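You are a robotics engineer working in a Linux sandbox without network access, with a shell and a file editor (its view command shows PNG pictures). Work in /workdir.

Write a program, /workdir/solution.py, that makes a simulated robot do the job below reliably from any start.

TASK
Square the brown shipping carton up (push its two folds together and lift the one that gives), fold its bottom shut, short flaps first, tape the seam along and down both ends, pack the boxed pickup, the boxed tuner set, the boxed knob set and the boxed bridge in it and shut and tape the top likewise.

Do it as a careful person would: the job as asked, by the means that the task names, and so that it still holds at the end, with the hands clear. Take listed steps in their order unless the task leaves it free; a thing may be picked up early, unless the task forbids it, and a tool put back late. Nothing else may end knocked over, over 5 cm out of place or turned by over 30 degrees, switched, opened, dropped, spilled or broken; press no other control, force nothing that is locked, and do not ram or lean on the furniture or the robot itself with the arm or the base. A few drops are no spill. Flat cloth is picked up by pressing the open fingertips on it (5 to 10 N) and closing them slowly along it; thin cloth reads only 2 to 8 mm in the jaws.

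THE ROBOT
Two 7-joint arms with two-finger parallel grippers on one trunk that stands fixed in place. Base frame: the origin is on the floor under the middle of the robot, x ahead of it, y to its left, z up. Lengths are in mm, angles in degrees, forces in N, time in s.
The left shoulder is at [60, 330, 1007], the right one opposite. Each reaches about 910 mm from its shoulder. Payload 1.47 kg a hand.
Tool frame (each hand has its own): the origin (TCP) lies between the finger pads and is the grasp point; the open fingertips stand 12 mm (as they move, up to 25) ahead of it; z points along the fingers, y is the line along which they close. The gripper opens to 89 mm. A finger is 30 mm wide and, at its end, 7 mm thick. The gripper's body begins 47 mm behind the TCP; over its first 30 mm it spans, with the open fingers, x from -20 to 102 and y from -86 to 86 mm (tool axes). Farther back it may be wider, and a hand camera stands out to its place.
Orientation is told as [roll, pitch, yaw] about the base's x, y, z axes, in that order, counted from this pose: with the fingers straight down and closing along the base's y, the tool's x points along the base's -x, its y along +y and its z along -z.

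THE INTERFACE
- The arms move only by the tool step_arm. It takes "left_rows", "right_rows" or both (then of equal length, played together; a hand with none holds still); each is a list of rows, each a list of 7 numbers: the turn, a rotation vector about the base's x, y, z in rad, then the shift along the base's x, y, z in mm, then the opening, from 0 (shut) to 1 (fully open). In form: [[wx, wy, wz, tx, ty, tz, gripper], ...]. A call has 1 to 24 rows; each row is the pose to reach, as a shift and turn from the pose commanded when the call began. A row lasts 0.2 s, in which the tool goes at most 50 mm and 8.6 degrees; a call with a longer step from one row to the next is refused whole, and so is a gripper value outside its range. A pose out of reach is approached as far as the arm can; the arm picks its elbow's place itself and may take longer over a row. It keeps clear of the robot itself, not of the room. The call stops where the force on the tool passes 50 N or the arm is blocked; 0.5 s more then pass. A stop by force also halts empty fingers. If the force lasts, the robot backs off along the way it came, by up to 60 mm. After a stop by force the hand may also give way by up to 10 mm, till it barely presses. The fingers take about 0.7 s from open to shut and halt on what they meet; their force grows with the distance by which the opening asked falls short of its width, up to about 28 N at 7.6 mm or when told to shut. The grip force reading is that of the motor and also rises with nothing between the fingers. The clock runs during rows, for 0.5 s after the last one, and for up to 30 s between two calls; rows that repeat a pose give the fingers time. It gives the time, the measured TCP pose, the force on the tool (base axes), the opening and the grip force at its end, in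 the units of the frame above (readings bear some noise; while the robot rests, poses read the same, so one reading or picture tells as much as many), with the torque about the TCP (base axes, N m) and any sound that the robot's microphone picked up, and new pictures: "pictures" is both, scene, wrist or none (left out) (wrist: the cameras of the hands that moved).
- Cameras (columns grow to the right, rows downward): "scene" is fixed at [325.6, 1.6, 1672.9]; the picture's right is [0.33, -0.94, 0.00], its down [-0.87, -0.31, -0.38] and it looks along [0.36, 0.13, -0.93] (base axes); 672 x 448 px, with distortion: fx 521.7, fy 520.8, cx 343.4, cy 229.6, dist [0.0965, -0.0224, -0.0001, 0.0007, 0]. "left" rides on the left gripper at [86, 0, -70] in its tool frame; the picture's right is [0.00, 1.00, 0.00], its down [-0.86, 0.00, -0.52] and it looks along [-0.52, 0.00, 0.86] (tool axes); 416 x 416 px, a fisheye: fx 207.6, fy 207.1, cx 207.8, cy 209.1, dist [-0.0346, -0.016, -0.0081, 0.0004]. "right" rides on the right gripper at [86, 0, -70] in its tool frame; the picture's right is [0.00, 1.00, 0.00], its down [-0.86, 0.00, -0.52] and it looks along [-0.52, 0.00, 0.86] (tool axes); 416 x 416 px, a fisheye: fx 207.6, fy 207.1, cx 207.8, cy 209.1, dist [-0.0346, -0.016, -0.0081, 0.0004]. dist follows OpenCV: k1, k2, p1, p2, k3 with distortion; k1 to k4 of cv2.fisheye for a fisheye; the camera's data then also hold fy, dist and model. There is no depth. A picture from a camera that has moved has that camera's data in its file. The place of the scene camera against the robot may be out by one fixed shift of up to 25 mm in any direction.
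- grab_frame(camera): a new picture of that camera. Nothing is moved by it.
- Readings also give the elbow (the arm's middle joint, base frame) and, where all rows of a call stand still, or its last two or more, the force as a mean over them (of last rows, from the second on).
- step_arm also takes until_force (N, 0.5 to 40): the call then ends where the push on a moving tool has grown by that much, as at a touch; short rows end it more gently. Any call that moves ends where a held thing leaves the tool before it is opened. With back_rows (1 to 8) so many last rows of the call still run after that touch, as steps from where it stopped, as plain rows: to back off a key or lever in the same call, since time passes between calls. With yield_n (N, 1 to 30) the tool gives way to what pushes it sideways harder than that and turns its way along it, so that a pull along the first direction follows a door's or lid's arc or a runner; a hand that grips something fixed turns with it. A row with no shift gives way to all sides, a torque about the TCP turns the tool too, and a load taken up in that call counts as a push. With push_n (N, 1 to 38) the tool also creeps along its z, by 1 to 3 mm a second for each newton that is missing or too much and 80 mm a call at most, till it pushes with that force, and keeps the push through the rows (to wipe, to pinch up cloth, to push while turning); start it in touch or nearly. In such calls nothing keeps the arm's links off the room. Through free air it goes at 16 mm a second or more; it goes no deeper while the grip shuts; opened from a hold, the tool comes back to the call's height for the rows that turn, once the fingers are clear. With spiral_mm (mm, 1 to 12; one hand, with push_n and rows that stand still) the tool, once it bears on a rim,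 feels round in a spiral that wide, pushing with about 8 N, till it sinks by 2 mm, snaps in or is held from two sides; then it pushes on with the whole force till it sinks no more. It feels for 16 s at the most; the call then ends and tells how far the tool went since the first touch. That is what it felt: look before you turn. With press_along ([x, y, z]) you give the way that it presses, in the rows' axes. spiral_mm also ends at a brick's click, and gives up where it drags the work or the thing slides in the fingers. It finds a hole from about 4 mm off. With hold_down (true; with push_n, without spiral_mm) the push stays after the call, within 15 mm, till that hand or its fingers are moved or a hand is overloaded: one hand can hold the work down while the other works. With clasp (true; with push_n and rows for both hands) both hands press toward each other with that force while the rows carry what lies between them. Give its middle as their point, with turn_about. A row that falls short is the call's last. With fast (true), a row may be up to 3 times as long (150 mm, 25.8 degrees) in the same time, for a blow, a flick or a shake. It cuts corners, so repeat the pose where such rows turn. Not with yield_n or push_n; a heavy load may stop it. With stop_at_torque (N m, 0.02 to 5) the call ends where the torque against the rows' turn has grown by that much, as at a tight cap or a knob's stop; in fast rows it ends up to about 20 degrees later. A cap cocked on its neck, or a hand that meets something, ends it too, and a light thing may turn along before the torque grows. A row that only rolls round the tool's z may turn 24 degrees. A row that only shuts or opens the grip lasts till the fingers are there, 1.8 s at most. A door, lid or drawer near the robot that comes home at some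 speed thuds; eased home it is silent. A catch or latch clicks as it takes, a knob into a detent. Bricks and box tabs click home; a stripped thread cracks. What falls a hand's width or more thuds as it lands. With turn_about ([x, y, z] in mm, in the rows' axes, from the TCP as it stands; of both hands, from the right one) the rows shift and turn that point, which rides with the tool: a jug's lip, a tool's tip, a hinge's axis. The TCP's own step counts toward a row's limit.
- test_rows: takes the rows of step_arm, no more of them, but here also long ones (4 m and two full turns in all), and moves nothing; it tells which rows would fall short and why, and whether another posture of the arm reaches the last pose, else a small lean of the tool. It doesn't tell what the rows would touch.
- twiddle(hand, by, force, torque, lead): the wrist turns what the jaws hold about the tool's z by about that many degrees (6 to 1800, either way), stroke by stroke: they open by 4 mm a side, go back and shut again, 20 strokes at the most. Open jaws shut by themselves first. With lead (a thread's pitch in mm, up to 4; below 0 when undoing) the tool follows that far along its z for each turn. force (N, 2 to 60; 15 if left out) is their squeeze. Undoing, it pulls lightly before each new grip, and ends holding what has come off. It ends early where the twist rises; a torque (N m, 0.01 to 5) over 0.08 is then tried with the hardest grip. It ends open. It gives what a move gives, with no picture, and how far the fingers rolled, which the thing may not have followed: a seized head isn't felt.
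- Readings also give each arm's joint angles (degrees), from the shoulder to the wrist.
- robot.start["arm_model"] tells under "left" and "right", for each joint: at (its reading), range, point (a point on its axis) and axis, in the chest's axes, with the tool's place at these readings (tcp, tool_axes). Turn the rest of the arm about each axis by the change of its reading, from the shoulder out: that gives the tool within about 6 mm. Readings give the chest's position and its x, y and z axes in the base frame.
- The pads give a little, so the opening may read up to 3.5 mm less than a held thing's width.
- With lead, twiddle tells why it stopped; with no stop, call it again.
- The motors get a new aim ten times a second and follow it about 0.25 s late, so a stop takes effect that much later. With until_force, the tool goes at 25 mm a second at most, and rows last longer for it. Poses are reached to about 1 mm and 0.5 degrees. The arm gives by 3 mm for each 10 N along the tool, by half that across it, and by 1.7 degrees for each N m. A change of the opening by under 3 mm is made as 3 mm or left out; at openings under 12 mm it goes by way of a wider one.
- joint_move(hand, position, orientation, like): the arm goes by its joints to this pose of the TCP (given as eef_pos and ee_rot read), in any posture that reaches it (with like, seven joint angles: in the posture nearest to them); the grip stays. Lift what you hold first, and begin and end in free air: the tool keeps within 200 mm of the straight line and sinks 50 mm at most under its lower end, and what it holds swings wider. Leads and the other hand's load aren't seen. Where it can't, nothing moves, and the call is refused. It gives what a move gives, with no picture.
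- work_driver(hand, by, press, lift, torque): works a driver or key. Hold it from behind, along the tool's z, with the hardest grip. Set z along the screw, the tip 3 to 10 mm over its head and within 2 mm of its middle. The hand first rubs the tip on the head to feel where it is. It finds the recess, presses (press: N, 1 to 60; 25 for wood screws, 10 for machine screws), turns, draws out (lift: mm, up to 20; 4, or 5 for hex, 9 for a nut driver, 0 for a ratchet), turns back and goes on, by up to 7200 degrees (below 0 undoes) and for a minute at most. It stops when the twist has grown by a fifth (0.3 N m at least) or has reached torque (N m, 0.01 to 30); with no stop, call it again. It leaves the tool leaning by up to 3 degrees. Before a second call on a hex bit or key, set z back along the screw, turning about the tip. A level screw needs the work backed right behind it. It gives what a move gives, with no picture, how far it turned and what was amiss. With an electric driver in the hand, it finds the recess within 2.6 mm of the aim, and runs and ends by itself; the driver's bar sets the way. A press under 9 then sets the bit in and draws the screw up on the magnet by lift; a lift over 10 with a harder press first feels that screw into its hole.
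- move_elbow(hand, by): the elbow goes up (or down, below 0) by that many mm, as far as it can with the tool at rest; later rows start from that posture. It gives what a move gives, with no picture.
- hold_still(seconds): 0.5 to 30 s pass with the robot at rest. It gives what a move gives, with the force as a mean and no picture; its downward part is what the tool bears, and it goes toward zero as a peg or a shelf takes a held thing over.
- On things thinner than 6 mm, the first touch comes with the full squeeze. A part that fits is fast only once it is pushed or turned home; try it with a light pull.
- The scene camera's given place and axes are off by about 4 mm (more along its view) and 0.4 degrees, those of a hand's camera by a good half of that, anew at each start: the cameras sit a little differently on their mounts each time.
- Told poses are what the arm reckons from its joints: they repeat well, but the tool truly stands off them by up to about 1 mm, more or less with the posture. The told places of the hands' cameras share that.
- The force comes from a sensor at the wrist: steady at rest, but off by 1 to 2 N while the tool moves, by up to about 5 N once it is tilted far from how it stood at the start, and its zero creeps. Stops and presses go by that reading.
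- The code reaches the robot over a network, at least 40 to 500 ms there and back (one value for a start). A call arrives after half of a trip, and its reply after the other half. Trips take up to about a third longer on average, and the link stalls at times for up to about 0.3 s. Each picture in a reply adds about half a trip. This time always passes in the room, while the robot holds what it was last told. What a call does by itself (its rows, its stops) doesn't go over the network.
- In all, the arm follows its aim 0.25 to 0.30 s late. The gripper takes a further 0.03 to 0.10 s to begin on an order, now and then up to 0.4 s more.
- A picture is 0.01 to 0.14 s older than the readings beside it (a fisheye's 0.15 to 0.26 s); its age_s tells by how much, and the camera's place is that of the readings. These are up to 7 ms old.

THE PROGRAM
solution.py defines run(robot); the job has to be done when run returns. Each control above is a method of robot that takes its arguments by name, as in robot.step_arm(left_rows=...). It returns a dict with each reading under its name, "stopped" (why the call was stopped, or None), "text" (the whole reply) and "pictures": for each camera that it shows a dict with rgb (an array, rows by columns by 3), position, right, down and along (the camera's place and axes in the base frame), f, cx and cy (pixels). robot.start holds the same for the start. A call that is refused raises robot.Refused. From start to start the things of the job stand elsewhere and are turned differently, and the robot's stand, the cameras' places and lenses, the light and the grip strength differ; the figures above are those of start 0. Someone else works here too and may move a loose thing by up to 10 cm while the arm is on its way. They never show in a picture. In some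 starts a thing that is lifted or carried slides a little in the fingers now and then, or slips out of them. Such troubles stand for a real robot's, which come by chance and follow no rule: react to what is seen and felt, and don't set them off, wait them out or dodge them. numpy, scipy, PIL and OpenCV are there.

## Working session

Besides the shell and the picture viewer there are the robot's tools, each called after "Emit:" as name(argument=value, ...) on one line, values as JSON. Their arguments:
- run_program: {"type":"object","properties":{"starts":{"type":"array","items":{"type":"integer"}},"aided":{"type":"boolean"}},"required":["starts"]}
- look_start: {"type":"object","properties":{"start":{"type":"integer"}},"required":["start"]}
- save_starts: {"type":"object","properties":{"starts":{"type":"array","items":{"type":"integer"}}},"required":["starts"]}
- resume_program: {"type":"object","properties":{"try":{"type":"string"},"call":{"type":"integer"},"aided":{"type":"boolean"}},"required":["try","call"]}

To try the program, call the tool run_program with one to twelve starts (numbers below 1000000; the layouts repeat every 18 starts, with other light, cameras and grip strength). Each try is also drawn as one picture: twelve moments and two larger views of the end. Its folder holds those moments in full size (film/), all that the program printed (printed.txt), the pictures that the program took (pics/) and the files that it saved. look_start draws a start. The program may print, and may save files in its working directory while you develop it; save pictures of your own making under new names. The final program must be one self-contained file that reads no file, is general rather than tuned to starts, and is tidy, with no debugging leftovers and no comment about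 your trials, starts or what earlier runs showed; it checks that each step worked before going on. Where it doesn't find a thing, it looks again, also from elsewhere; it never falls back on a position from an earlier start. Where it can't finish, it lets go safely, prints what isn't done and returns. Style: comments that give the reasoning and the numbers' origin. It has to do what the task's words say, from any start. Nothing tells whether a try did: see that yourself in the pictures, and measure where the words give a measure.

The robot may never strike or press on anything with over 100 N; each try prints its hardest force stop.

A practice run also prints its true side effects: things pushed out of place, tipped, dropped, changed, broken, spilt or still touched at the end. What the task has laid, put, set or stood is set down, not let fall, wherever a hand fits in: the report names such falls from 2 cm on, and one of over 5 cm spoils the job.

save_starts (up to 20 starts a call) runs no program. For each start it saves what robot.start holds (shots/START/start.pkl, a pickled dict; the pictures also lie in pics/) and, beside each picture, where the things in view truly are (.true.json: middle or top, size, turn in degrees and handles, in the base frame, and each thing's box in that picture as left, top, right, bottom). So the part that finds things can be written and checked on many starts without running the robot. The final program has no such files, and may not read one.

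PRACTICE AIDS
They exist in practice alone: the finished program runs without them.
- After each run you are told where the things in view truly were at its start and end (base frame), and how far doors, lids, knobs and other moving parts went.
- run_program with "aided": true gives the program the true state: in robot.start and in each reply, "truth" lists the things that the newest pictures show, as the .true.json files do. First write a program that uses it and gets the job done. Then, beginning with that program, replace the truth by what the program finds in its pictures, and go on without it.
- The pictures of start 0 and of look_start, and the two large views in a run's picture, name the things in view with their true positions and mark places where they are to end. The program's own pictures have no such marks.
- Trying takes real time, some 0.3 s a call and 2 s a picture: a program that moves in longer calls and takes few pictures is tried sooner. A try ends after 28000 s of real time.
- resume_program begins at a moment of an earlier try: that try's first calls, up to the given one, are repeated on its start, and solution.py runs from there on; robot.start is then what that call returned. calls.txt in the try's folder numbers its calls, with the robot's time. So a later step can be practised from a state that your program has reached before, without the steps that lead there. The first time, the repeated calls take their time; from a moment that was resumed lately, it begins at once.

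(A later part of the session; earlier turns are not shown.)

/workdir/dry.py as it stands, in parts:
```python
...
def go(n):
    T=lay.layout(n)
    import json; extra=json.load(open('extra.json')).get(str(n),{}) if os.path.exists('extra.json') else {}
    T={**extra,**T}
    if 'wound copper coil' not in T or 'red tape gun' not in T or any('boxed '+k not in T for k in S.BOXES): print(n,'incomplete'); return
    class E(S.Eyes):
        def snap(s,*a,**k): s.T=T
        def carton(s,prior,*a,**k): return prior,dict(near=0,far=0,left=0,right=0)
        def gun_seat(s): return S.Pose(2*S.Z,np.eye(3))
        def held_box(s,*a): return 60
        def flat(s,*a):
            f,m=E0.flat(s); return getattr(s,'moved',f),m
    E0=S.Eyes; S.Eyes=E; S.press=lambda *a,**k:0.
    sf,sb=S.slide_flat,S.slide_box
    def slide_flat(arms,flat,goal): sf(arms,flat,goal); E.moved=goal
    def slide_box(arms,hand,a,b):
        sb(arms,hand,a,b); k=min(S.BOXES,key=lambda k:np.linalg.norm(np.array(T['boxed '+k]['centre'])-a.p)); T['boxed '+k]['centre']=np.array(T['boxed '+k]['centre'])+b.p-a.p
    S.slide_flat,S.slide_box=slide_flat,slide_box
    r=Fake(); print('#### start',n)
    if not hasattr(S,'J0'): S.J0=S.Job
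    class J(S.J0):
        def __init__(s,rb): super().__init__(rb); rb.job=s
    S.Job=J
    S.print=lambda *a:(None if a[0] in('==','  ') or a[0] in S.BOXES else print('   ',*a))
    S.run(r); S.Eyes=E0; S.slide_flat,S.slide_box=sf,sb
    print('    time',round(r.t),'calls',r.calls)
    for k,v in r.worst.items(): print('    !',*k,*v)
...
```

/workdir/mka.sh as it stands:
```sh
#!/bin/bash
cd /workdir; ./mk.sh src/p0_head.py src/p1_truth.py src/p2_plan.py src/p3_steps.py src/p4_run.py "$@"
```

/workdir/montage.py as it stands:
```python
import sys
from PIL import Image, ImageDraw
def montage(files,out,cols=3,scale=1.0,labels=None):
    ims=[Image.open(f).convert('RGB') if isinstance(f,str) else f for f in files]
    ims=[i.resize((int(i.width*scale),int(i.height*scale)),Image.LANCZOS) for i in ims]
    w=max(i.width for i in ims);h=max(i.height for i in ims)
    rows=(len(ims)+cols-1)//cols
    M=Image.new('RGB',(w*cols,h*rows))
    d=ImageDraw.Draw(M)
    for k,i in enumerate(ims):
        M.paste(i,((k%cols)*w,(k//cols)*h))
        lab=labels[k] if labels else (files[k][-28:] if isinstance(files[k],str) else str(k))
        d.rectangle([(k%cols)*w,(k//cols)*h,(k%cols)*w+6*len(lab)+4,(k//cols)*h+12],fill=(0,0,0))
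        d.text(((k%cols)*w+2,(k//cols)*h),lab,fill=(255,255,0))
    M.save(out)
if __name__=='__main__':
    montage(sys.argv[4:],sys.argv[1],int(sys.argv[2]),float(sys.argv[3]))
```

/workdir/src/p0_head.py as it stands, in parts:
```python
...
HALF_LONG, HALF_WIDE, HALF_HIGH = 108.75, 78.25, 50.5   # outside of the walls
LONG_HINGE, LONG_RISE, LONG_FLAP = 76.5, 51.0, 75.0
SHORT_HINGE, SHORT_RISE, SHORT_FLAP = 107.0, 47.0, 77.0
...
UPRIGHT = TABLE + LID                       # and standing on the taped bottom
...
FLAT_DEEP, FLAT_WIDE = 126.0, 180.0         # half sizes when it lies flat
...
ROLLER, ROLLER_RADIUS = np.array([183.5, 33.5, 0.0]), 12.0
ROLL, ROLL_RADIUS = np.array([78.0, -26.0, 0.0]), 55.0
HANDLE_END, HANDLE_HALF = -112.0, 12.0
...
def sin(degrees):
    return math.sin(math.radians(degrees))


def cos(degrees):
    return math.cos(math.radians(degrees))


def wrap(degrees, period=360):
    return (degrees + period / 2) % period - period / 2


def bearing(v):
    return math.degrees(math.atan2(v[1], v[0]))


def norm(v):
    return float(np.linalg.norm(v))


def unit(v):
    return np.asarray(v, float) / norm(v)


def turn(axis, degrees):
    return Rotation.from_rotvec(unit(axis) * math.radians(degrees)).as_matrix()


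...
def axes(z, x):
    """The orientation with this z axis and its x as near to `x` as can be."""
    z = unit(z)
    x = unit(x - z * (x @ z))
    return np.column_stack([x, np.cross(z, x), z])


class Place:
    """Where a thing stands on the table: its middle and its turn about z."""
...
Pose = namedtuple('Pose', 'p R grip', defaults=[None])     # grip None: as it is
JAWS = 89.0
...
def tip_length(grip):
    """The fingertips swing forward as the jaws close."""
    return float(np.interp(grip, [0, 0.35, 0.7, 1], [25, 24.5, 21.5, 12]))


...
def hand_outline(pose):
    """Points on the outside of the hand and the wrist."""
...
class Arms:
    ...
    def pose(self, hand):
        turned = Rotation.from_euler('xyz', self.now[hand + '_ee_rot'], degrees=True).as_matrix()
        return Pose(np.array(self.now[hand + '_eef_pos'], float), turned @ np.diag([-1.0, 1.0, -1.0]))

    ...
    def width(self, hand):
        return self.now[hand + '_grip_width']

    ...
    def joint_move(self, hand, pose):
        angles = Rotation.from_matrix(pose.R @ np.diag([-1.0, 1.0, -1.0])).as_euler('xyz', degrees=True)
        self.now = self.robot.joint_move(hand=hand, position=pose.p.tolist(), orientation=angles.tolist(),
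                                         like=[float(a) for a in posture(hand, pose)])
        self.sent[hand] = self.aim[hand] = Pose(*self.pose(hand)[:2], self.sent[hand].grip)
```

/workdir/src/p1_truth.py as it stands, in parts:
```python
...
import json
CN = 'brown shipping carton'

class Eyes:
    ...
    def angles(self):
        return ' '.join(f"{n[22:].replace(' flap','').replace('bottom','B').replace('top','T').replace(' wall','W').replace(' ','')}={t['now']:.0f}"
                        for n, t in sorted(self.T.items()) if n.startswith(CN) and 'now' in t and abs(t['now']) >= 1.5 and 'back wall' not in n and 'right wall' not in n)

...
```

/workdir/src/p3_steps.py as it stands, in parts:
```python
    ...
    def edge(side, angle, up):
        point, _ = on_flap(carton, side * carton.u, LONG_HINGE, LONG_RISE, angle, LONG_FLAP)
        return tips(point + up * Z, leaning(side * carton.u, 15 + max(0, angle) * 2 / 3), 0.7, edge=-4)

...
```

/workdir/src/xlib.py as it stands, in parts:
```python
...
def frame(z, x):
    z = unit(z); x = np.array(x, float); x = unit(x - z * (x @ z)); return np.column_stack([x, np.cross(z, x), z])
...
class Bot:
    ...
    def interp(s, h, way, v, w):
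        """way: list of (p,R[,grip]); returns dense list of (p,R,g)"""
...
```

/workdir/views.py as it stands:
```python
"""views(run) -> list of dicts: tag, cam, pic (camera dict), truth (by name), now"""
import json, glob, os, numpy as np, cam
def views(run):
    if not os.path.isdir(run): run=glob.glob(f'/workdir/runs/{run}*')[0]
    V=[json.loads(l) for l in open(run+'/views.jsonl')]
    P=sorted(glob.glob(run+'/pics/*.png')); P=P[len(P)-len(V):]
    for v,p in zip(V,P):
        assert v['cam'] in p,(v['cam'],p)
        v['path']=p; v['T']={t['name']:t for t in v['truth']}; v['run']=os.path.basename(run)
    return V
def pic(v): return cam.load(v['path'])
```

View /workdir/tmp/m.png

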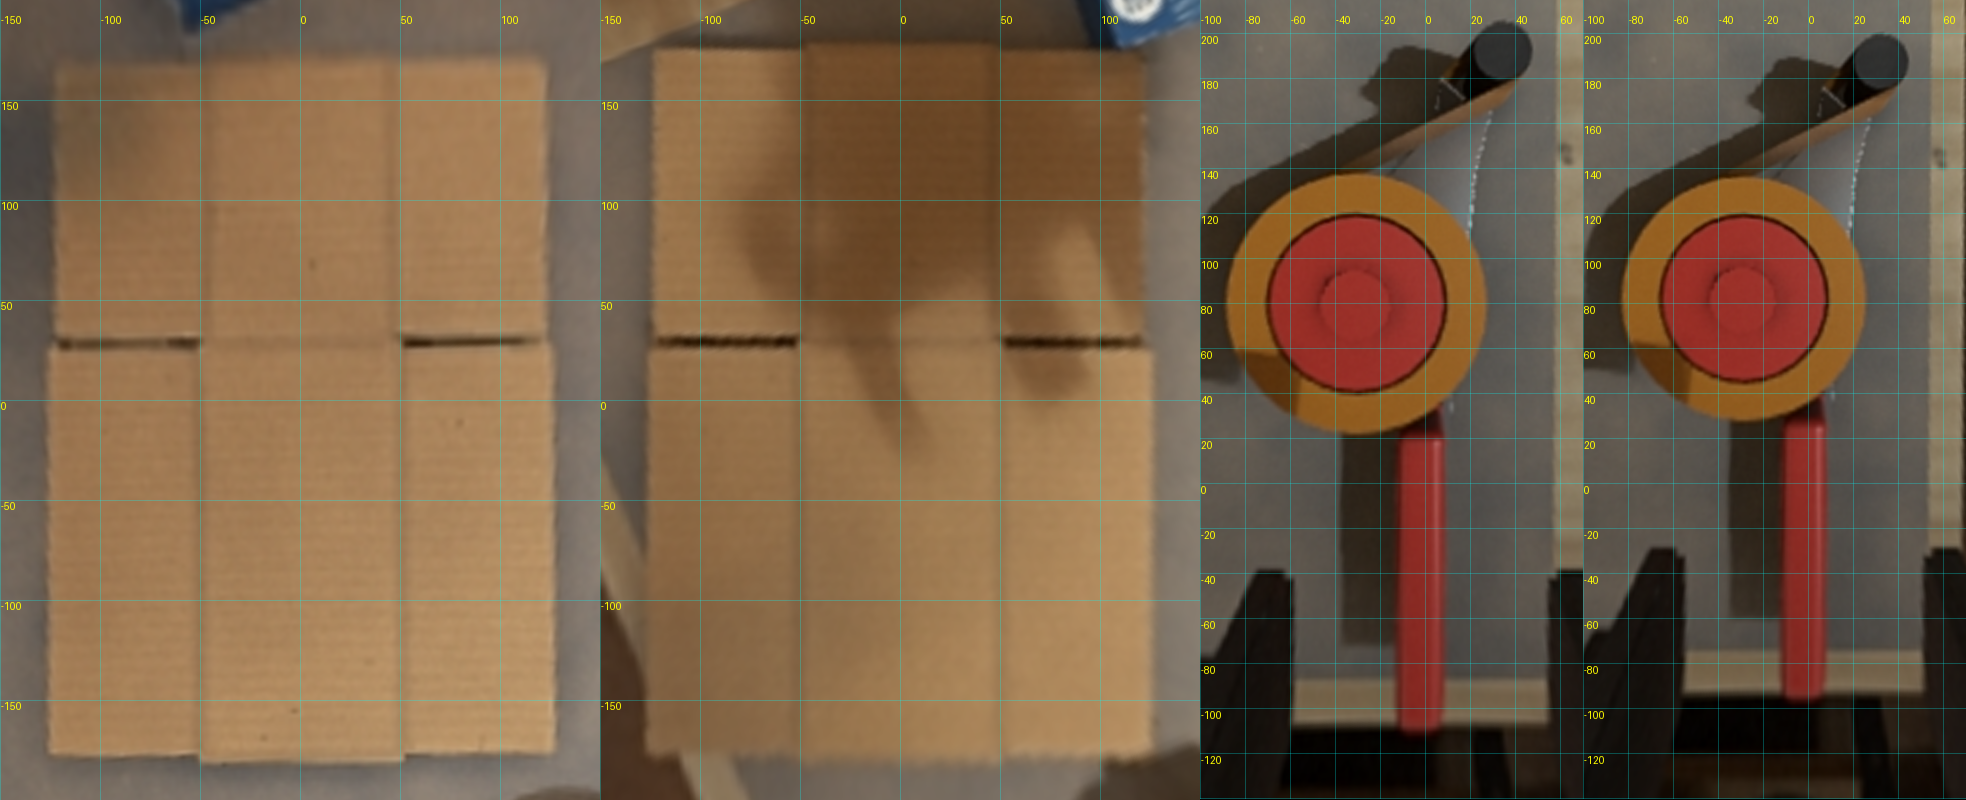

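```bash
cd /workdir; cat > src/p1a_fit.py <<'E'


# ------------------------------------------------------------------ pictures

class View:
    """A picture from a hand's fisheye camera; what the hands hide in it reads NaN."""

    def __init__(self, picture, hand, poses, cast=0.0):
        self.at = np.array(picture['position'], float)
        self.R = np.column_stack([picture[axis] for axis in ('right', 'down', 'along')])
        self.focal = np.array([picture['f'], picture['fy']])
        self.middle = np.array([picture['cx'], picture['cy']])
        self.dist = [*picture['dist'][::-1], 1.0]
        # Brightness, warmth and greenness. As logarithms, light and shade change only the first.
        red, green, blue = np.log(np.asarray(picture['rgb'], np.float32) + 10).transpose(2, 0, 1)
        self.colours = np.dstack([(red + green + blue) / 3, red - blue, green - (red + blue) / 2]) - np.float32(cast)
        self.layers = {}
        free = cv2.circle(np.zeros(red.shape, np.uint8), tuple(map(int, self.middle)), int(1.07 * self.focal[0]), 1, -1)
        for h, pose in poses.items():
            for part in hand_parts(pose) if h == hand else [hand_outline(pose)]:
                cv2.fillConvexPoly(free, cv2.convexHull(self.pixels(part).astype(np.int32)), 0)
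        self.hidden = cv2.erode(free, np.ones((7, 7), np.uint8)) == 0

    def pixels(self, points):
        local = (points - self.at) @ self.R
        off_axis = np.hypot(local[..., 0], local[..., 1]) + 1e-9
        angle = np.minimum(np.arctan2(off_axis, local[..., 2]), 1.45)     # the lens's formula turns back beyond
        return local[..., :2] * (angle * np.polyval(self.dist, angle ** 2) / off_axis)[..., None] * self.focal + self.middle

    def read(self, pixels, blur=0.7):
        if blur not in self.layers:
            self.layers[blur] = cv2.GaussianBlur(self.colours, (0, 0), blur)
            self.layers[blur][self.hidden] = np.nan
        table = np.ascontiguousarray(pixels, np.float32).reshape(len(pixels), -1, 2)
        colours = cv2.remap(self.layers[blur], table, None, cv2.INTER_LINEAR, borderValue=(np.nan,) * 3)
        return colours.reshape(*pixels.shape[:-1], 3)

    def colour(self, points):
        return self.read(self.pixels(points))

    def contrast(self, strokes, step):
        """How clear an edge lies under each stroke (three points in a line), from 0 to 1.

        The picture is blurred to about `step` mm. Differences are averaged along a
        stroke with their sign, so that an edge counts and clutter cancels.
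        """
        size = step * self.focal[0] / norm(strokes.reshape(-1, 3).mean(axis=0) - self.at)
        blur = 3.0 if size > 5 else 1.5 if size > 2.2 else 0.7
        pixels = self.pixels(strokes)
        along = pixels[..., 2:, :] - pixels[..., :1, :]
        across = along[..., ::-1] * (1, -1) * (blur + 0.6) / (np.linalg.norm(along, axis=-1, keepdims=True) + 1e-6)
        change = (self.read(pixels + across, blur) - self.read(pixels - across, blur)).mean(axis=-2)
        strength = np.linalg.norm(change * (1, 1.5, 2.5), axis=-1)
        return strength / (strength + 0.3)

    def sees(self, strokes, panels=()):
        """Which strokes are in the picture and not behind a panel (a corner and two sides)."""
        points = strokes[:, 1]
        seen = np.isfinite(self.colour(strokes)).all(axis=(1, 2))
        for corner, a, b in panels:
            start, way = (np.linalg.solve(np.column_stack([a, b, unit(np.cross(a, b))]), v.T)
                          for v in ((points - corner), (self.at - points)))
            share = -start[2] / (way[2] + 1e-9)
            hit = start[:2] + share * way[:2]
            seen &= ~((np.abs(start[2]) > 2.5) & (share > 0) & (share < 1) & (np.abs(hit - 0.5) < 0.49).all(axis=0))
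        return seen


def hand_parts(pose):
    """Points on the parts of a hand that its own camera sees."""
    w = pose.grip * JAWS / 2
    blocks = [((-30, -57, -100), (33, 57, -44))]
    for side in (1, -1):
        blocks += [((-16, side * w, -20), (16, side * (w + 12), tip_length(pose.grip))),
                   ((-12, side * w / 2, -60), (12, side * (40 + w), -18))]
    return [pose.p + np.array(list(itertools.product(*np.linspace(*block, 5).T))) @ pose.R.T for block in blocks]


def line(a, b, length=18):
    """Strokes along a straight edge."""
    count = max(1, round(norm(np.subtract(b, a)) / length))
    return np.linspace(a, b, 6 * count + 1)[1::2].reshape(count, 3, 3)


def circle(middle, radius, count=16):
    """Strokes round a circle in the x-y plane."""
    angles = np.linspace(0, 2 * math.pi, 3 * count, endpoint=False)
    return (middle + radius * np.column_stack([np.cos(angles), np.sin(angles), 0 * angles])).reshape(count, 3, 3)


def borders(panels, length=18):
    return np.vstack([line(*ends, length) for corner, a, b in panels
                      for ends in ((corner, corner + a), (corner, corner + b),
                                   (corner + a, corner + a + b), (corner + b, corner + a + b))])


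def faces(size):
    """The panels of a block round the origin."""
    sides = np.diag(np.array(size, float))
    return [(-sides.sum(axis=0) / 2 + far * sides[k], sides[k - 1], sides[k - 2]) for k in range(3) for far in (0, 1)]


def carried(strokes, frame, changes):
    """Strokes given in a frame (origin, axes), for each of several shifts and turns in its own axes."""
    turns = frame[1] @ Rotation.from_rotvec(np.radians(changes[:, 3:6])).as_matrix()
    moved = (strokes.reshape(-1, 3) @ turns.transpose(0, 2, 1)).reshape(-1, *strokes.shape)
    return moved + (frame[0] + changes[:, :3] @ frame[1].T)[:, None, None]


def fit(views, strokes, frame, reach, panels=(), step=4.0):
    """The frame near `frame` in which the model's strokes lie best on edges, and how well (0 to 1).

    `reach` bounds the three shifts and the three turns. All of it is searched in
    steps of `step` mm; then the steps are halved round the best few, down to 0.3 mm.
    """
    origin, R = frame[:2]
    placed = [(origin + R @ corner, R @ a, R @ b) for corner, a, b in panels]
    seen = [(view, strokes[view.sees(origin + strokes @ R.T, placed)]) for view in views]
    seen = [(view, own) for view, own in seen if len(own)]
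    count = sum(len(own) for _, own in seen)
    if count < 6:
        return Pose(origin, R), 0.0
    arm = np.sqrt((strokes ** 2).sum(axis=2).mean())
    steps = step * np.repeat([1, math.degrees(1 / arm)], 3) * (np.array(reach) > 0)
    changes = np.array(list(itertools.product(*(s * np.arange(-round(r / s), round(r / s) + 1) if r else [0]
                                                for r, s in zip(reach, steps)))), float)
    neighbours = np.array(list(itertools.product(*((-1, 0, 1) if r else (0,) for r in reach))))
    while True:
        # A stroke that moves out of sight counts as much as one on no edge at all.
        scores = np.concatenate([sum(np.nan_to_num(view.contrast(carried(own, frame, part), step), nan=0.15).sum(axis=1)
                                     for view, own in seen) / count
                                 for part in np.array_split(changes, len(changes) // 1000 + 1)])
        best = changes[np.argsort(-scores)[:16 if step > 2 else 4]]
        if step < 0.45:
            turned = Rotation.from_rotvec(np.radians(best[0, 3:])).as_matrix()
            return Pose(origin + R @ best[0, :3], R @ turned), float(scores.max())
        step, steps = step / 2, steps / 2
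        changes = np.unique((best[:, None] + neighbours * steps).reshape(-1, 6).round(6), axis=0)


def fit_place(views, strokes, place, far, turned, panels=(), step=4.0):
    """As `fit`, for a thing that stands on the table."""
    pose, score = fit(views, strokes, (place.c, place.R), (far, far, 0, 0, 0, turned), panels, step)
    return Place(*pose.p, place.yaw + wrap(bearing(pose.R[:, 0]) - place.yaw)), score
E
cat > ev.py <<'E'
"""dev harness for the eyes"""
import sys, glob, re, time, types, pickle, os, numpy as np, cv2
from scipy.spatial.transform import Rotation as Rot
import views as VW
from PIL import Image
from montage import montage
S=types.ModuleType('S')
exec(compile(''.join(open(f).read() for f in ['src/p0_head.py','src/p1a_fit.py']+[f for f in ['src/p1b_find.py'] if os.path.exists(f)]),'S','exec'),S.__dict__)
CN='brown shipping carton'; D=np.diag([-1.,1,-1])
RUNS=sorted(os.path.dirname(f) for f in glob.glob('/workdir/runs/*/views.jsonl'))
_c={}
def views(run):
    if run not in _c: _c[run]=VW.views(run)
    return _c[run]
def pose(v,h):
    n=v['now']; return S.Pose(np.array(n[h+'_eef_pos']),Rot.from_euler('xyz',n[h+'_ee_rot'],degrees=True).as_matrix()@D,n[h+'_grip_width']/89)
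def view(v,cast=0.):
    p=VW.pic(v); w=S.View(p,v['cam'],{h:pose(v,h) for h in S.HANDS},cast); w.rgb=p['rgb']; return w
def groups(run,pat):
    """consecutive wrist views with the same tag and time -> (tag, [v], truth)"""
    G=[]; T={}
    for v in views(run):
        T={**T,**v['T']}
        if v['cam']=='scene': continue
        if G and G[-1][0]==v['tag'] and G[-1][1][0]['now']['time']==v['now']['time'] and G[-1][1][-1]['cam']!=v['cam']: G[-1][1].append(v); G[-1][2]=T
        else: G.append([v['tag'],[v],T])
    return [g for g in G if re.fullmatch(pat,g[0])]
def draw(w,*sets,scale=2,mask=False):
    im=w.rgb.copy()
    if mask: im[w.hidden]=im[w.hidden]//2+np.uint8((60,0,60))
    im=cv2.resize(im,None,fx=scale,fy=scale,interpolation=cv2.INTER_CUBIC)
    for st,col in zip(sets,((0,255,0),(0,255,255),(255,0,255))):
        for p in ((w.pixels(st.reshape(-1,3))+.5)*scale-.5): cv2.circle(im,(int(round(p[0])),int(round(p[1]))),1,col,-1)
    return Image.fromarray(im)
def true_flat(T):
    t=T[CN+' back wall']; v=-S.unit(t['axis']); c=np.array(t['centre'])+75*np.cross(S.Z,v); return S.Place(c[0],c[1],740,S.bearing(v))
def true_gun(T):
    t=T['red tape gun']; return S.Place(*(np.array(t['centre'])+S.turn(S.Z,t['yaw'])@(-42,-17,0))[:2],769,t['yaw'])
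def true_box(T,n): t=T['boxed '+n]; return S.Place(*t['centre'],t['yaw'])
def true_carton(T):
    r=T[CN]; yaw=S.wrap(r['yaw'],180); P=S.Place(0,0,0,yaw); ins=np.array(T[CN+' inside']['top']); rc=np.array(r['centre'])
    W=[np.array(T[CN+' '+n+' wall']['centre']) for n in ('left','right','back') if CN+' '+n+' wall' in T]
    c=rc+76.5*np.sign((ins-rc)@P.u)*P.u
    b=T.get(CN+' back wall')
    if b and 150<np.linalg.norm(np.array(b['centre'])-rc)<156: c=(rc+b['centre'])/2
    return S.Place(c[0],c[1],866 if rc[2]>830 else S.UPRIGHT,yaw)
def err(a,b,period=360):
    d=(a.c-b.c)@b.R; return np.array([d[0],d[1],S.wrap(a.yaw-b.yaw,period)])
def name(run): return os.path.basename(run).replace('_start','/')
E
python3 - <<'E'
from ev import *
print([name(r) for r in RUNS])
F=[]
V=views('/workdir/runs/040_start8')
for i in (1,7,16,19,31,32):
    F.append(draw(view(V[i]),mask=True,scale=1))
montage(F,'tmp/m.png',3,1.2)
E
```

```text
['033/13', '034/13', '035/13', '036/13', '037/13', '038/13', '039/0', '039/16', '039/4', '039/6', '040/1', '040/10', '040/12', '040/14', '040/15', '040/17', '040/2', '040/3', '040/4', '040/5', '040/7', '040/8']
```

View /workdir/tmp/m.png

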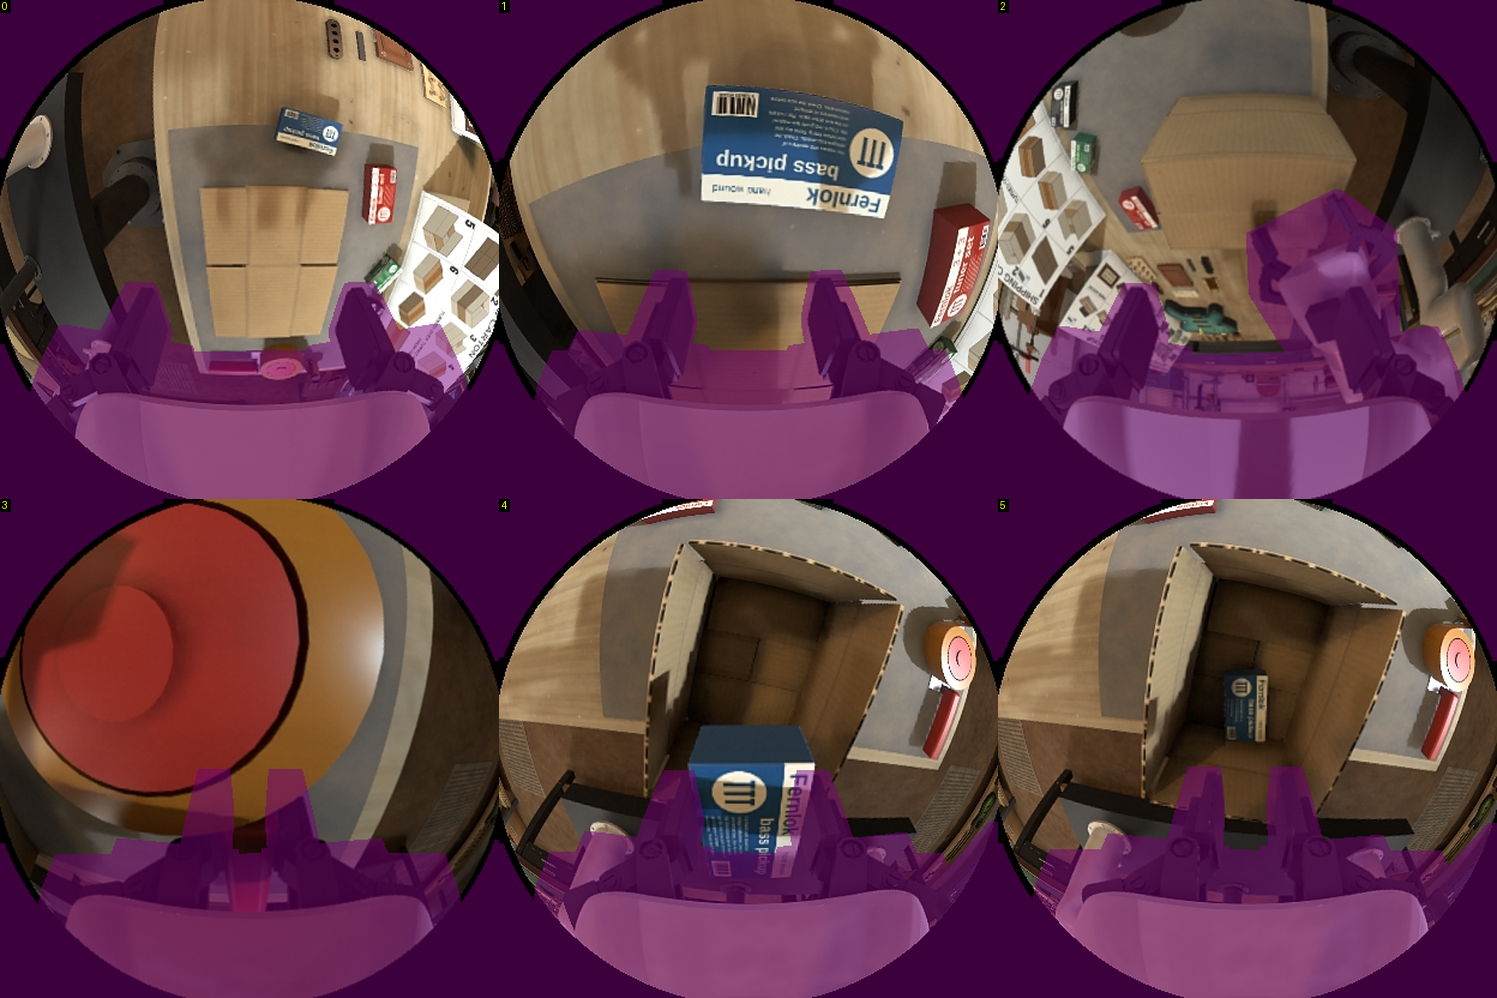

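```bash
cd /workdir; python3 - <<'E'
s=open('src/p1a_fit.py').read()
s=s.replace("int(1.07 * self.focal[0])","len(red) // 2")
s=s.replace("blocks = [((-30, -57, -100), (33, 57, -44))]","blocks = [((-30, -56, -100), (30, 56, -48))]")
s=s.replace("""((-16, side * w, -20), (16, side * (w + 12), tip_length(pose.grip))),
                   ((-12, side * w / 2, -60), (12, side * (40 + w), -18))]""","""((-15, side * w, -20), (15, side * (w + 11), tip_length(pose.grip))),
                   ((-10, side * w, -60), (10, side * (38 + w), -22))]""")
open('src/p1a_fit.py','w').write(s)
E
cat > src/p1b_find.py <<'E'


# ------------------------------------------------------------------ what things look like

def flat_strokes():
    """The upper layer of the flat carton, its short panel towards +u: outline and slots.

    The long panel lies level, 12 mm up; the short one slopes down from it to 7.
    """
    def at(e, u):
        return e, u, float(np.interp(u, [30, FLAT_WIDE], [12, 7]))

    edges = [(at(-50, u), at(50, u)) for u in (-FLAT_WIDE, FLAT_WIDE)]
    for s in (1, -1):
        for reach, near, far in ((FLAT_DEEP, -176, 27), (FLAT_DEEP - 2, 32, 176)):
            corners = [at(s * 51, near), at(s * reach, near), at(s * reach, far), at(s * 51, far)]
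            edges += zip(corners, corners[1:])
    return np.vstack([line(*edge) for edge in edges])


def gun_strokes():
    """The lying gun (u is the roll's side): rim of the roll, ring round its red hub, roller and handle."""
    roll = ROLL * (1, -1, 0) + 24 * Z
    return np.vstack([circle(roll, ROLL_RADIUS - 0.5, 20), circle(roll, 36), circle(roll, 38),
                      circle(ROLLER * (1, -1, 0) + 27 * Z, ROLLER_RADIUS, 6),
                      *(line((HANDLE_END + 6, u, 8), (18, u, 8), 10) for u in (-HANDLE_HALF, HANDLE_HALF))])


FLAPS = {'far': X, 'near': -X, 'left': Y, 'right': -Y}      # the way out through each flap's wall


def flap_panel(name, angle, up=1):
    """A flap of the standing carton, bent in by `angle`; `up` is -1 for those underneath."""
    out = FLAPS[name]
    hinge, rise, long, half = ((SHORT_HINGE, SHORT_RISE, SHORT_FLAP, 72) if out[0]
                               else (LONG_HINGE, LONG_RISE, LONG_FLAP, 102))
    along = half * np.cross(Z, out)
    return hinge * out + up * rise * Z - along, 2 * along, long * (up * cos(angle) * Z - sin(angle) * out)


def carton_panels(place, angles):
    """Walls and flaps of the standing carton, with the upper flaps at these angles."""
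    walls = faces(2 * np.array([HALF_LONG, HALF_WIDE, HALF_HIGH + 1]))[:4]
    under = [flap_panel(name, 0, -1) for name in FLAPS if place.c[2] > UPRIGHT + 1]
    return walls + under + [flap_panel(name, angle) for name, angle in angles.items()]
E
cat > tmp/t1.py <<'E'
from ev import *
rng=np.random.default_rng(0)
def pert(p,d,a): return S.Place(p.c[0]+rng.uniform(-d,d),p.c[1]+rng.uniform(-d,d),p.c[2],p.yaw+rng.uniform(-a,a))
np.set_printoptions(precision=1,suppress=True,linewidth=200,sign=' ')
for run in RUNS[5:]:
    s=f'{name(run):7s}'
    for tag,V,T in groups(run,'flat|flatlow')[:2]:
        t=true_flat(T); W=[view(v) for v in V]; t0=time.time()
        p,sc=S.fit_place(W,S.flat_strokes(),pert(t,12,4),16,5); s+=f' | {tag} {err(p,t)} {sc:.2f}'
    for tag,V,T in groups(run,'gun|gun low')[:2]:
        t=true_gun(T); W=[view(v) for v in V]
        p,sc=S.fit_place(W,S.gun_strokes(),pert(t,8,4),12,6,step=3); s+=f' | {tag} {err(p,t)} {sc:.2f}'
    print(s,round(time.time()-t0,2))
E
PYTHONPATH=. python3 tmp/t1.py
```

```text
Traceback (most recent call last):
  File "/workdir/tmp/t1.py", line 1, in <module>
    from ev import *
  File "/workdir/ev.py", line 2, in <module>
    import sys, glob, re, time, types, pickle, os, numpy as np, cv2
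ModuleNotFoundError: No module named 'cv2'
```

```bash
cd /workdir; cat > py <<'E'
#!/bin/bash
cd /workdir; PYTHONPATH=/workdir:$PYTHONPATH OMP_NUM_THREADS=1 OPENBLAS_NUM_THREADS=1 python3 "$@"
E
chmod +x py; ./py tmp/t1.py
```

```text
Traceback (most recent call last):
  File "/workdir/tmp/t1.py", line 13, in <module>
    print(s,round(time.time()-t0,2))
                              ^^
NameError: name 't0' is not defined. Did you mean: 't'?
```

```bash
cd /workdir; sed -i 's/^rng=/t0=0;rng=/; s/RUNS\[5:\]/[RUNS[2]]+RUNS[6:]/' tmp/t1.py; ./py tmp/t1.py
```

```text
035/13  | flat [ 1.2 -0.8 -0.2] 0.49 | flat [-0.5 -1.   0. ] 0.53 | gun [ 1.3  1.1  0.6] 0.76 0.16
039/0   | flat [-1.4 -0.1  0.4] 0.51 | flat [-0.3 -0.7  0.4] 0.45 0.1
039/16  | flat [ 1.4 -0.5  0.2] 0.47 | flat [-0.6  1.9  0.4] 0.46 | gun [ 1.5  1.7  0.7] 0.74 | gun [ 0.7  3.7  0. ] 0.74 0.23
039/4   | flat [ 2.  -2.7  0.2] 0.45 | flat [ 1.7 -0.6 -0.5] 0.49 0.11
039/6   | flat [ 0.7  0.3 -0.5] 0.50 | flat [-0.   1.5  0.2] 0.46 | gun [ 2.   2.4  0.3] 0.77 | gun [ 1.7  3.3 -0.2] 0.77 0.22
040/1   | flat [ 0.1  3.7  1. ] 0.51 | flatlow [ 2.4  3.5  0. ] 0.44 | gun [-1.3  2.5  0.4] 0.78 | gun low [-0.4  2.3  0.5] 0.79 0.18
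040/10  | flat [ 1.6 -1.2 -0.3] 0.52 | flatlow [-0.9 -2.2  0.3] 0.38 | gun [ 0.9 -1.1  0.5] 0.76 | gun low [ 1.4 -0.4  0.5] 0.75 0.17
040/12  | flat [ 1.5 -1.9  0.3] 0.54 | flatlow [ 0.6  0.1 -0. ] 0.51 | gun [ 1.2  1.   0.7] 0.77 | gun low [ 1.1  0.5  0.7] 0.76 0.17
040/14  | flat [ 1.7 -0.5 -0.1] 0.49 | flatlow [-0.6 -5.3 -0.3] 0.34 | gun [ 3.9  2.3  1. ] 0.76 | gun low [ 2.5  1.7  1. ] 0.64 0.17
040/15  | flat [ 0.6  1.2 -0.1] 0.52 0.1
040/17  | flat [ 0.3 -1.1  0.4] 0.50 | flatlow [ 0.7  1.1  0.4] 0.51 | gun [ 0.8  0.6  0.1] 0.76 | gun low [ 0.2 -0.2  0.4] 0.69 0.17
040/2   | flat [ 0.5  0.2 -0.2] 0.48 | flatlow [ 1.2  5.5 -0.1] 0.38 | gun [ 0.8 -0.5  0.1] 0.74 | gun low [ 1.4 -1.   0.5] 0.70 0.17
040/3   | flat [-0.7 -1.  -0.3] 0.46 | flatlow [ 1.2 -3.1 -0.4] 0.46 | gun [ 0.5  3.1 -0.4] 0.76 | gun low [ 0.6  2.7 -0. ] 0.67 0.15
040/4   | flat [ 2.1 -2.4  0.2] 0.45 | flatlow [ 5.6 -1.   0. ] 0.38 0.06
040/5   | flat [-0.5 -1.  -0.1] 0.51 | flatlow [-2.2  7.7 -0.5] 0.42 | gun [-0.  -0.4  0.3] 0.71 | gun low [-0.4 -0.2  0.7] 0.60 0.14
040/7   | flat [-1.   0.3 -0.5] 0.47 | flatlow [-1.2  5.8 -0.6] 0.41 | gun [ 2.1  0.7  0.1] 0.76 | gun low [ 2.6  0.5  0.3] 0.71 0.15
040/8   | flat [ 0.8  2.   0.1] 0.50 | flatlow [ 1.5  1.8 -0.3] 0.39 | gun [ 4.3  2.5  0.1] 0.77 | gun low [ 4.4  2.1  0.3] 0.75 0.16
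```

```bash
cd /workdir; cat > tmp/t2.py <<'E'
from ev import *
rng=np.random.default_rng(0)
def pert(p,d,a): return S.Place(p.c[0]+rng.uniform(-d,d),p.c[1]+rng.uniform(-d,d),p.c[2],p.yaw+rng.uniform(-a,a))
np.set_printoptions(precision=1,suppress=True,linewidth=200,sign=' ')
A={'open':(0,0),'short':(60,0),'long':(88,48),'held':(90,88),'taped':(90,90),'ends':(90,90),'pack':(0,0),'carry':(0,0),'packed':(0,0),'shift':(0,0),'shifted':(0,0)}
R={}
for run in RUNS[6:]:
    for tag,V,T in groups(run,'carton .*'):
        k=tag.split()[1]
        if k not in A: continue
        t=true_carton(T); W=[view(v) for v in V]; t0=time.time()
        P=S.carton_panels(t,dict(far=A[k][0],near=A[k][0],left=A[k][1],right=A[k][1]))
        p,sc=S.fit_place(W,S.borders(P),pert(t,12,3),16,5,P)
        e=err(p,t); R.setdefault(k+('B' if t.c[2]>830 else 'T'),[]).append([*e,sc,time.time()-t0])
        if np.abs(e).max()>4.5: print(name(run),tag,V[0]['now']['time'],e,round(sc,2))
for k,a in R.items():
    a=np.array(a); print(k,len(a),'mean',a.mean(0)[:3],'sd',a.std(0)[:3],'max',np.abs(a).max(0)[:3],'score %.2f %.2f'%(a[:,3].min(),a[:,3].mean()),'t %.2f'%a[:,4].mean())
E
./py tmp/t2.py
```

```text
039/16 carton carry 240.9 [ 2.9  5.1  0.2] 0.38
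039/16 carton carry 337.8 [-4.8 -0.4  0.2] 0.37
039/16 carton carry 375.0 [-5.2  4.3 -0.8] 0.36
039/6 carton held 550.1 [ 4.9 -0.4 -1.1] 0.39
040/1 carton taped 212.1 [ 1.1  4.6 -0.3] 0.39
040/12 carton taped 228.3 [ 4.8 -2.3  0.5] 0.33
040/12 carton ends 231.5 [ 5.1 -0.8 -0.3] 0.39
040/12 carton carry 286.5 [  0.5 -18.3   6.8] 0.41
040/12 carton held 490.9 [ 5.2  2.5  0.9] 0.33
040/14 carton long 476.9 [ 0.2 -4.7  0.4] 0.39
040/14 carton held 481.8 [ 4.9 -1.9  0.8] 0.37
040/2 carton long 130.6 [ 4.6  1.4  0. ] 0.36
040/2 carton taped 210.2 [ 1.5  4.6 -0.5] 0.32
040/2 carton carry 270.9 [ 5.  -1.1  0.6] 0.38
040/3 carton carry 255.5 [  0.3 -12.8   4.5] 0.39
040/7 carton short 102.9 [ 2.3  7.  -1.9] 0.29
040/7 carton held 128.7 [-7.2  4.3  0.3] 0.33
040/7 carton taped 209.2 [ 0.3  6.3  0.1] 0.31
040/7 carton carry 265.2 [ 6.6 -1.7  1.4] 0.39
040/7 carton packed pickup 283.3 [ 5.4  0.7  0.6] 0.39
040/7 carton carry 317.9 [-8.1 -6.2  1.1] 0.36
040/7 carton packed tuner set 336.1 [-5.8 -2.   0.7] 0.43
040/7 carton taped 585.3 [-0.8  6.5 -0.1] 0.31
040/8 carton long 539.4 [-0.8 -5.   0.4] 0.39
040/8 carton held 545.9 [ 2.4 -7.5  3.1] 0.37
openB 12 mean [ 0.7  0.5 -0.7] sd [ 0.9  2.6  0.9] max [ 2.8  4.5  2.6] score 0.33 0.35 t 0.23
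shortB 12 mean [ 0.8  1.1 -1.5] sd [ 1.1  2.7  0.8] max [ 3.   7.   2.7] score 0.29 0.33 t 0.20
longB 12 mean [ 1.  -0.3 -0.6] sd [ 1.8  1.9  0.8] max [ 4.6  3.6  2. ] score 0.33 0.39 t 0.20
heldB 12 mean [-2.4  1.7 -0.6] sd [ 2.1  2.3  0.9] max [ 7.2  4.4  2.5] score 0.30 0.34 t 0.18
tapedB 12 mean [ 0.9  1.1 -0.3] sd [ 1.4  2.9  0.4] max [ 4.8  6.3  1.2] score 0.31 0.34 t 0.21
packT 12 mean [-0.   0.7  0.7] sd [ 1.   1.8  0.5] max [ 1.9  3.5  1.5] score 0.33 0.36 t 0.19
carryT 42 mean [-0.4 -0.6  0.9] sd [ 2.6  4.   1.2] max [  8.1  18.3   6.8] score 0.36 0.39 t 0.12
packedT 42 mean [-0.2 -0.1  0.7] sd [ 2.3  1.7  0.4] max [ 5.8  3.3  1.8] score 0.39 0.41 t 0.12
openT 10 mean [ 0.1 -0.2  0.7] sd [ 1.   2.3  0.7] max [ 1.6  3.4  2.2] score 0.33 0.36 t 0.19
shortT 10 mean [-0.1  0.2  0.3] sd [ 0.8  2.3  0.8] max [ 1.6  4.1  2.1] score 0.34 0.36 t 0.16
longT 10 mean [-1.1 -1.4  0.3] sd [ 1.4  2.3  0.7] max [ 3.   5.   1.1] score 0.38 0.40 t 0.16
heldT 10 mean [ 3.4  0.7 -0.1] sd [ 1.2  3.2  1.4] max [ 5.2  7.5  3.1] score 0.33 0.36 t 0.14
tapedT 9 mean [ 0.2  0.9  0.4] sd [ 1.1  2.9  0.4] max [ 2.   6.5  1.5] score 0.31 0.33 t 0.16
shiftT 2 mean [-0.4 -1.   0.1] sd [ 0.9  0.7  0.1] max [ 1.3  1.7  0.3] score 0.34 0.35 t 0.19
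shiftedT 2 mean [-0.1 -0.8  0.3] sd [ 1.2  0.7  0.2] max [ 1.3  1.5  0.4] score 0.35 0.35 t 0.19
endsB 10 mean [ 1.3  0.3 -0.7] sd [ 1.8  2.6  0.7] max [ 5.1  4.2  2.2] score 0.30 0.34 t 0.15
endsT 7 mean [ 1.7 -0.4  0.3] sd [ 1.   2.3  0.6] max [ 3.   4.3  1.2] score 0.36 0.39 t 0.09
```

```bash
cd /workdir; cat > tmp/t3.py <<'E'
from ev import *
A={'open':(0,0),'short':(60,0),'long':(88,48),'held':(90,88),'taped':(90,90),'ends':(90,90),'pack':(0,0),'carry':(0,0),'packed':(0,0),'shift':(0,0),'shifted':(0,0)}
F=[]
for run,pat in (('040_start7','carton short'),('040_start7','carton taped'),('040_start12','carton carry'),('040_start7','carton carry')):
    tag,V,T=groups('/workdir/runs/'+run,pat)[0]; k=tag.split()[1]
    t=true_carton(T); W=[view(v) for v in V]
    P=S.carton_panels(t,dict(far=A[k][0],near=A[k][0],left=A[k][1],right=A[k][1])); st=S.borders(P)
    for w in W:
        s=t.c+st@t.R.T; s=s[w.sees(s,[(t.c+t.R@c,t.R@a,t.R@b) for c,a,b in P])]
        F.append(draw(w,s).crop((60,60,772,620)) if k!='carry' else draw(w,s).crop((60,0,772,560)))
montage(F,'tmp/m.png',3,0.85)
E
./py tmp/t3.py
```

```text
(no output)
```

View /workdir/tmp/m.png

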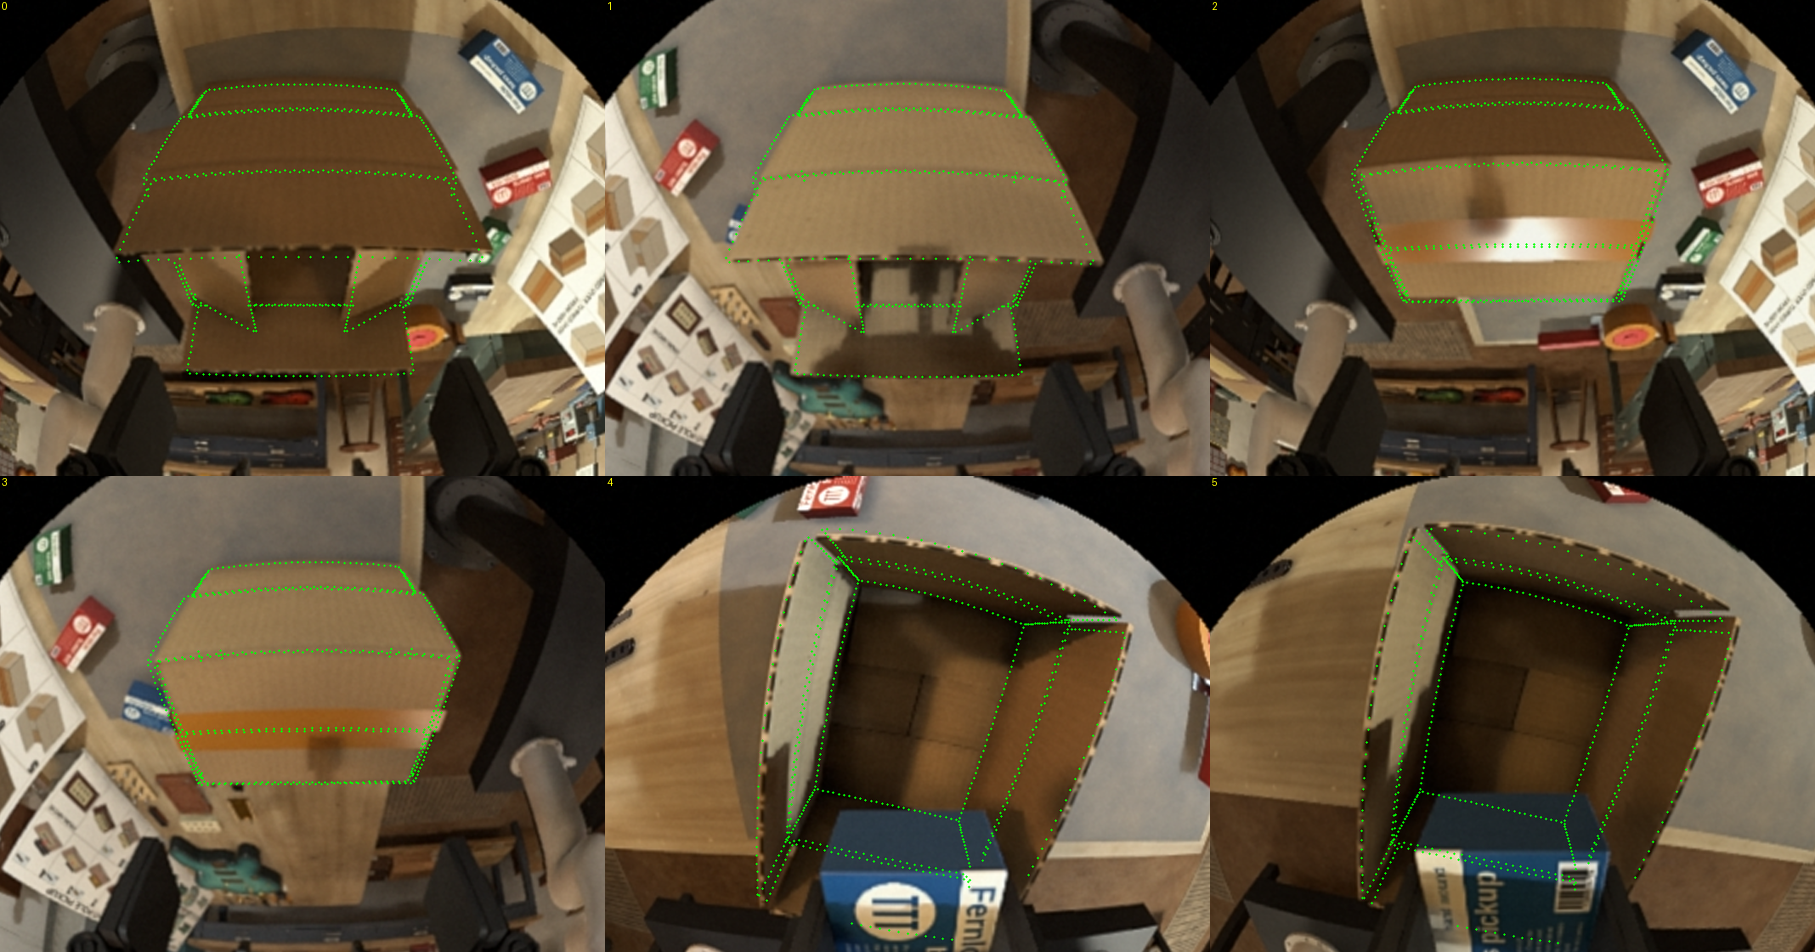

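```bash
cd /workdir; cat > tmp/t4.py <<'E'
from ev import *
import cam
# mean gradient picture in nominal camera, open jaws
acc=np.zeros((3*190,3*416)); n=0; ims=[]
for run in RUNS[6:]:
    for v in views(run):
        if v['cam']!='scene' and v['tag'] in('flat',) and v['now'][v['cam']+'_grip_width']>88:
            p=VW.pic(v); P=pose(v,v['cam'])
            if n<4: print(((p['position']-P.p)@P.R).round(2),(p['along']@P.R).round(4),p['f'],p['fy'],p['cx'],p['cy'],p['dist'],v['now'][v['cam']+'_grip_width'])
            n+=1
    
V=views('/workdir/runs/040_start8')
for i in (5,6):
    r=VW.pic(V[i])['rgb'][215:416].astype(float)/255
    ims.append(Image.fromarray((r**.55*255).astype(np.uint8)).resize((416*4,201*4),Image.BICUBIC))
montage(ims,'tmp/m.png',1,1)
E
./py tmp/t4.py
```

```text
[ 8.502e+01  8.000e-02 -7.015e+01] [-5.172e-01 -7.000e-04  8.559e-01] 207.6 207.1 207.8 209.1 [-0.0346 -0.016  -0.0081  0.0004] 88.9
[ 85.58  -0.43 -69.75] [-0.5165  0.001   0.8563] 207.6 207.1 207.8 209.1 [-0.0346 -0.016  -0.0081  0.0004] 88.9
[ 85.18  -0.45 -70.65] [-0.5177 -0.0014  0.8556] 207.6 207.1 207.8 209.1 [-0.0346 -0.016  -0.0081  0.0004] 88.9
[ 85.    -0.68 -69.9 ] [-5.172e-01  2.000e-04  8.558e-01] 207.6 207.1 207.8 209.1 [-0.0346 -0.016  -0.0081  0.0004] 88.9
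```

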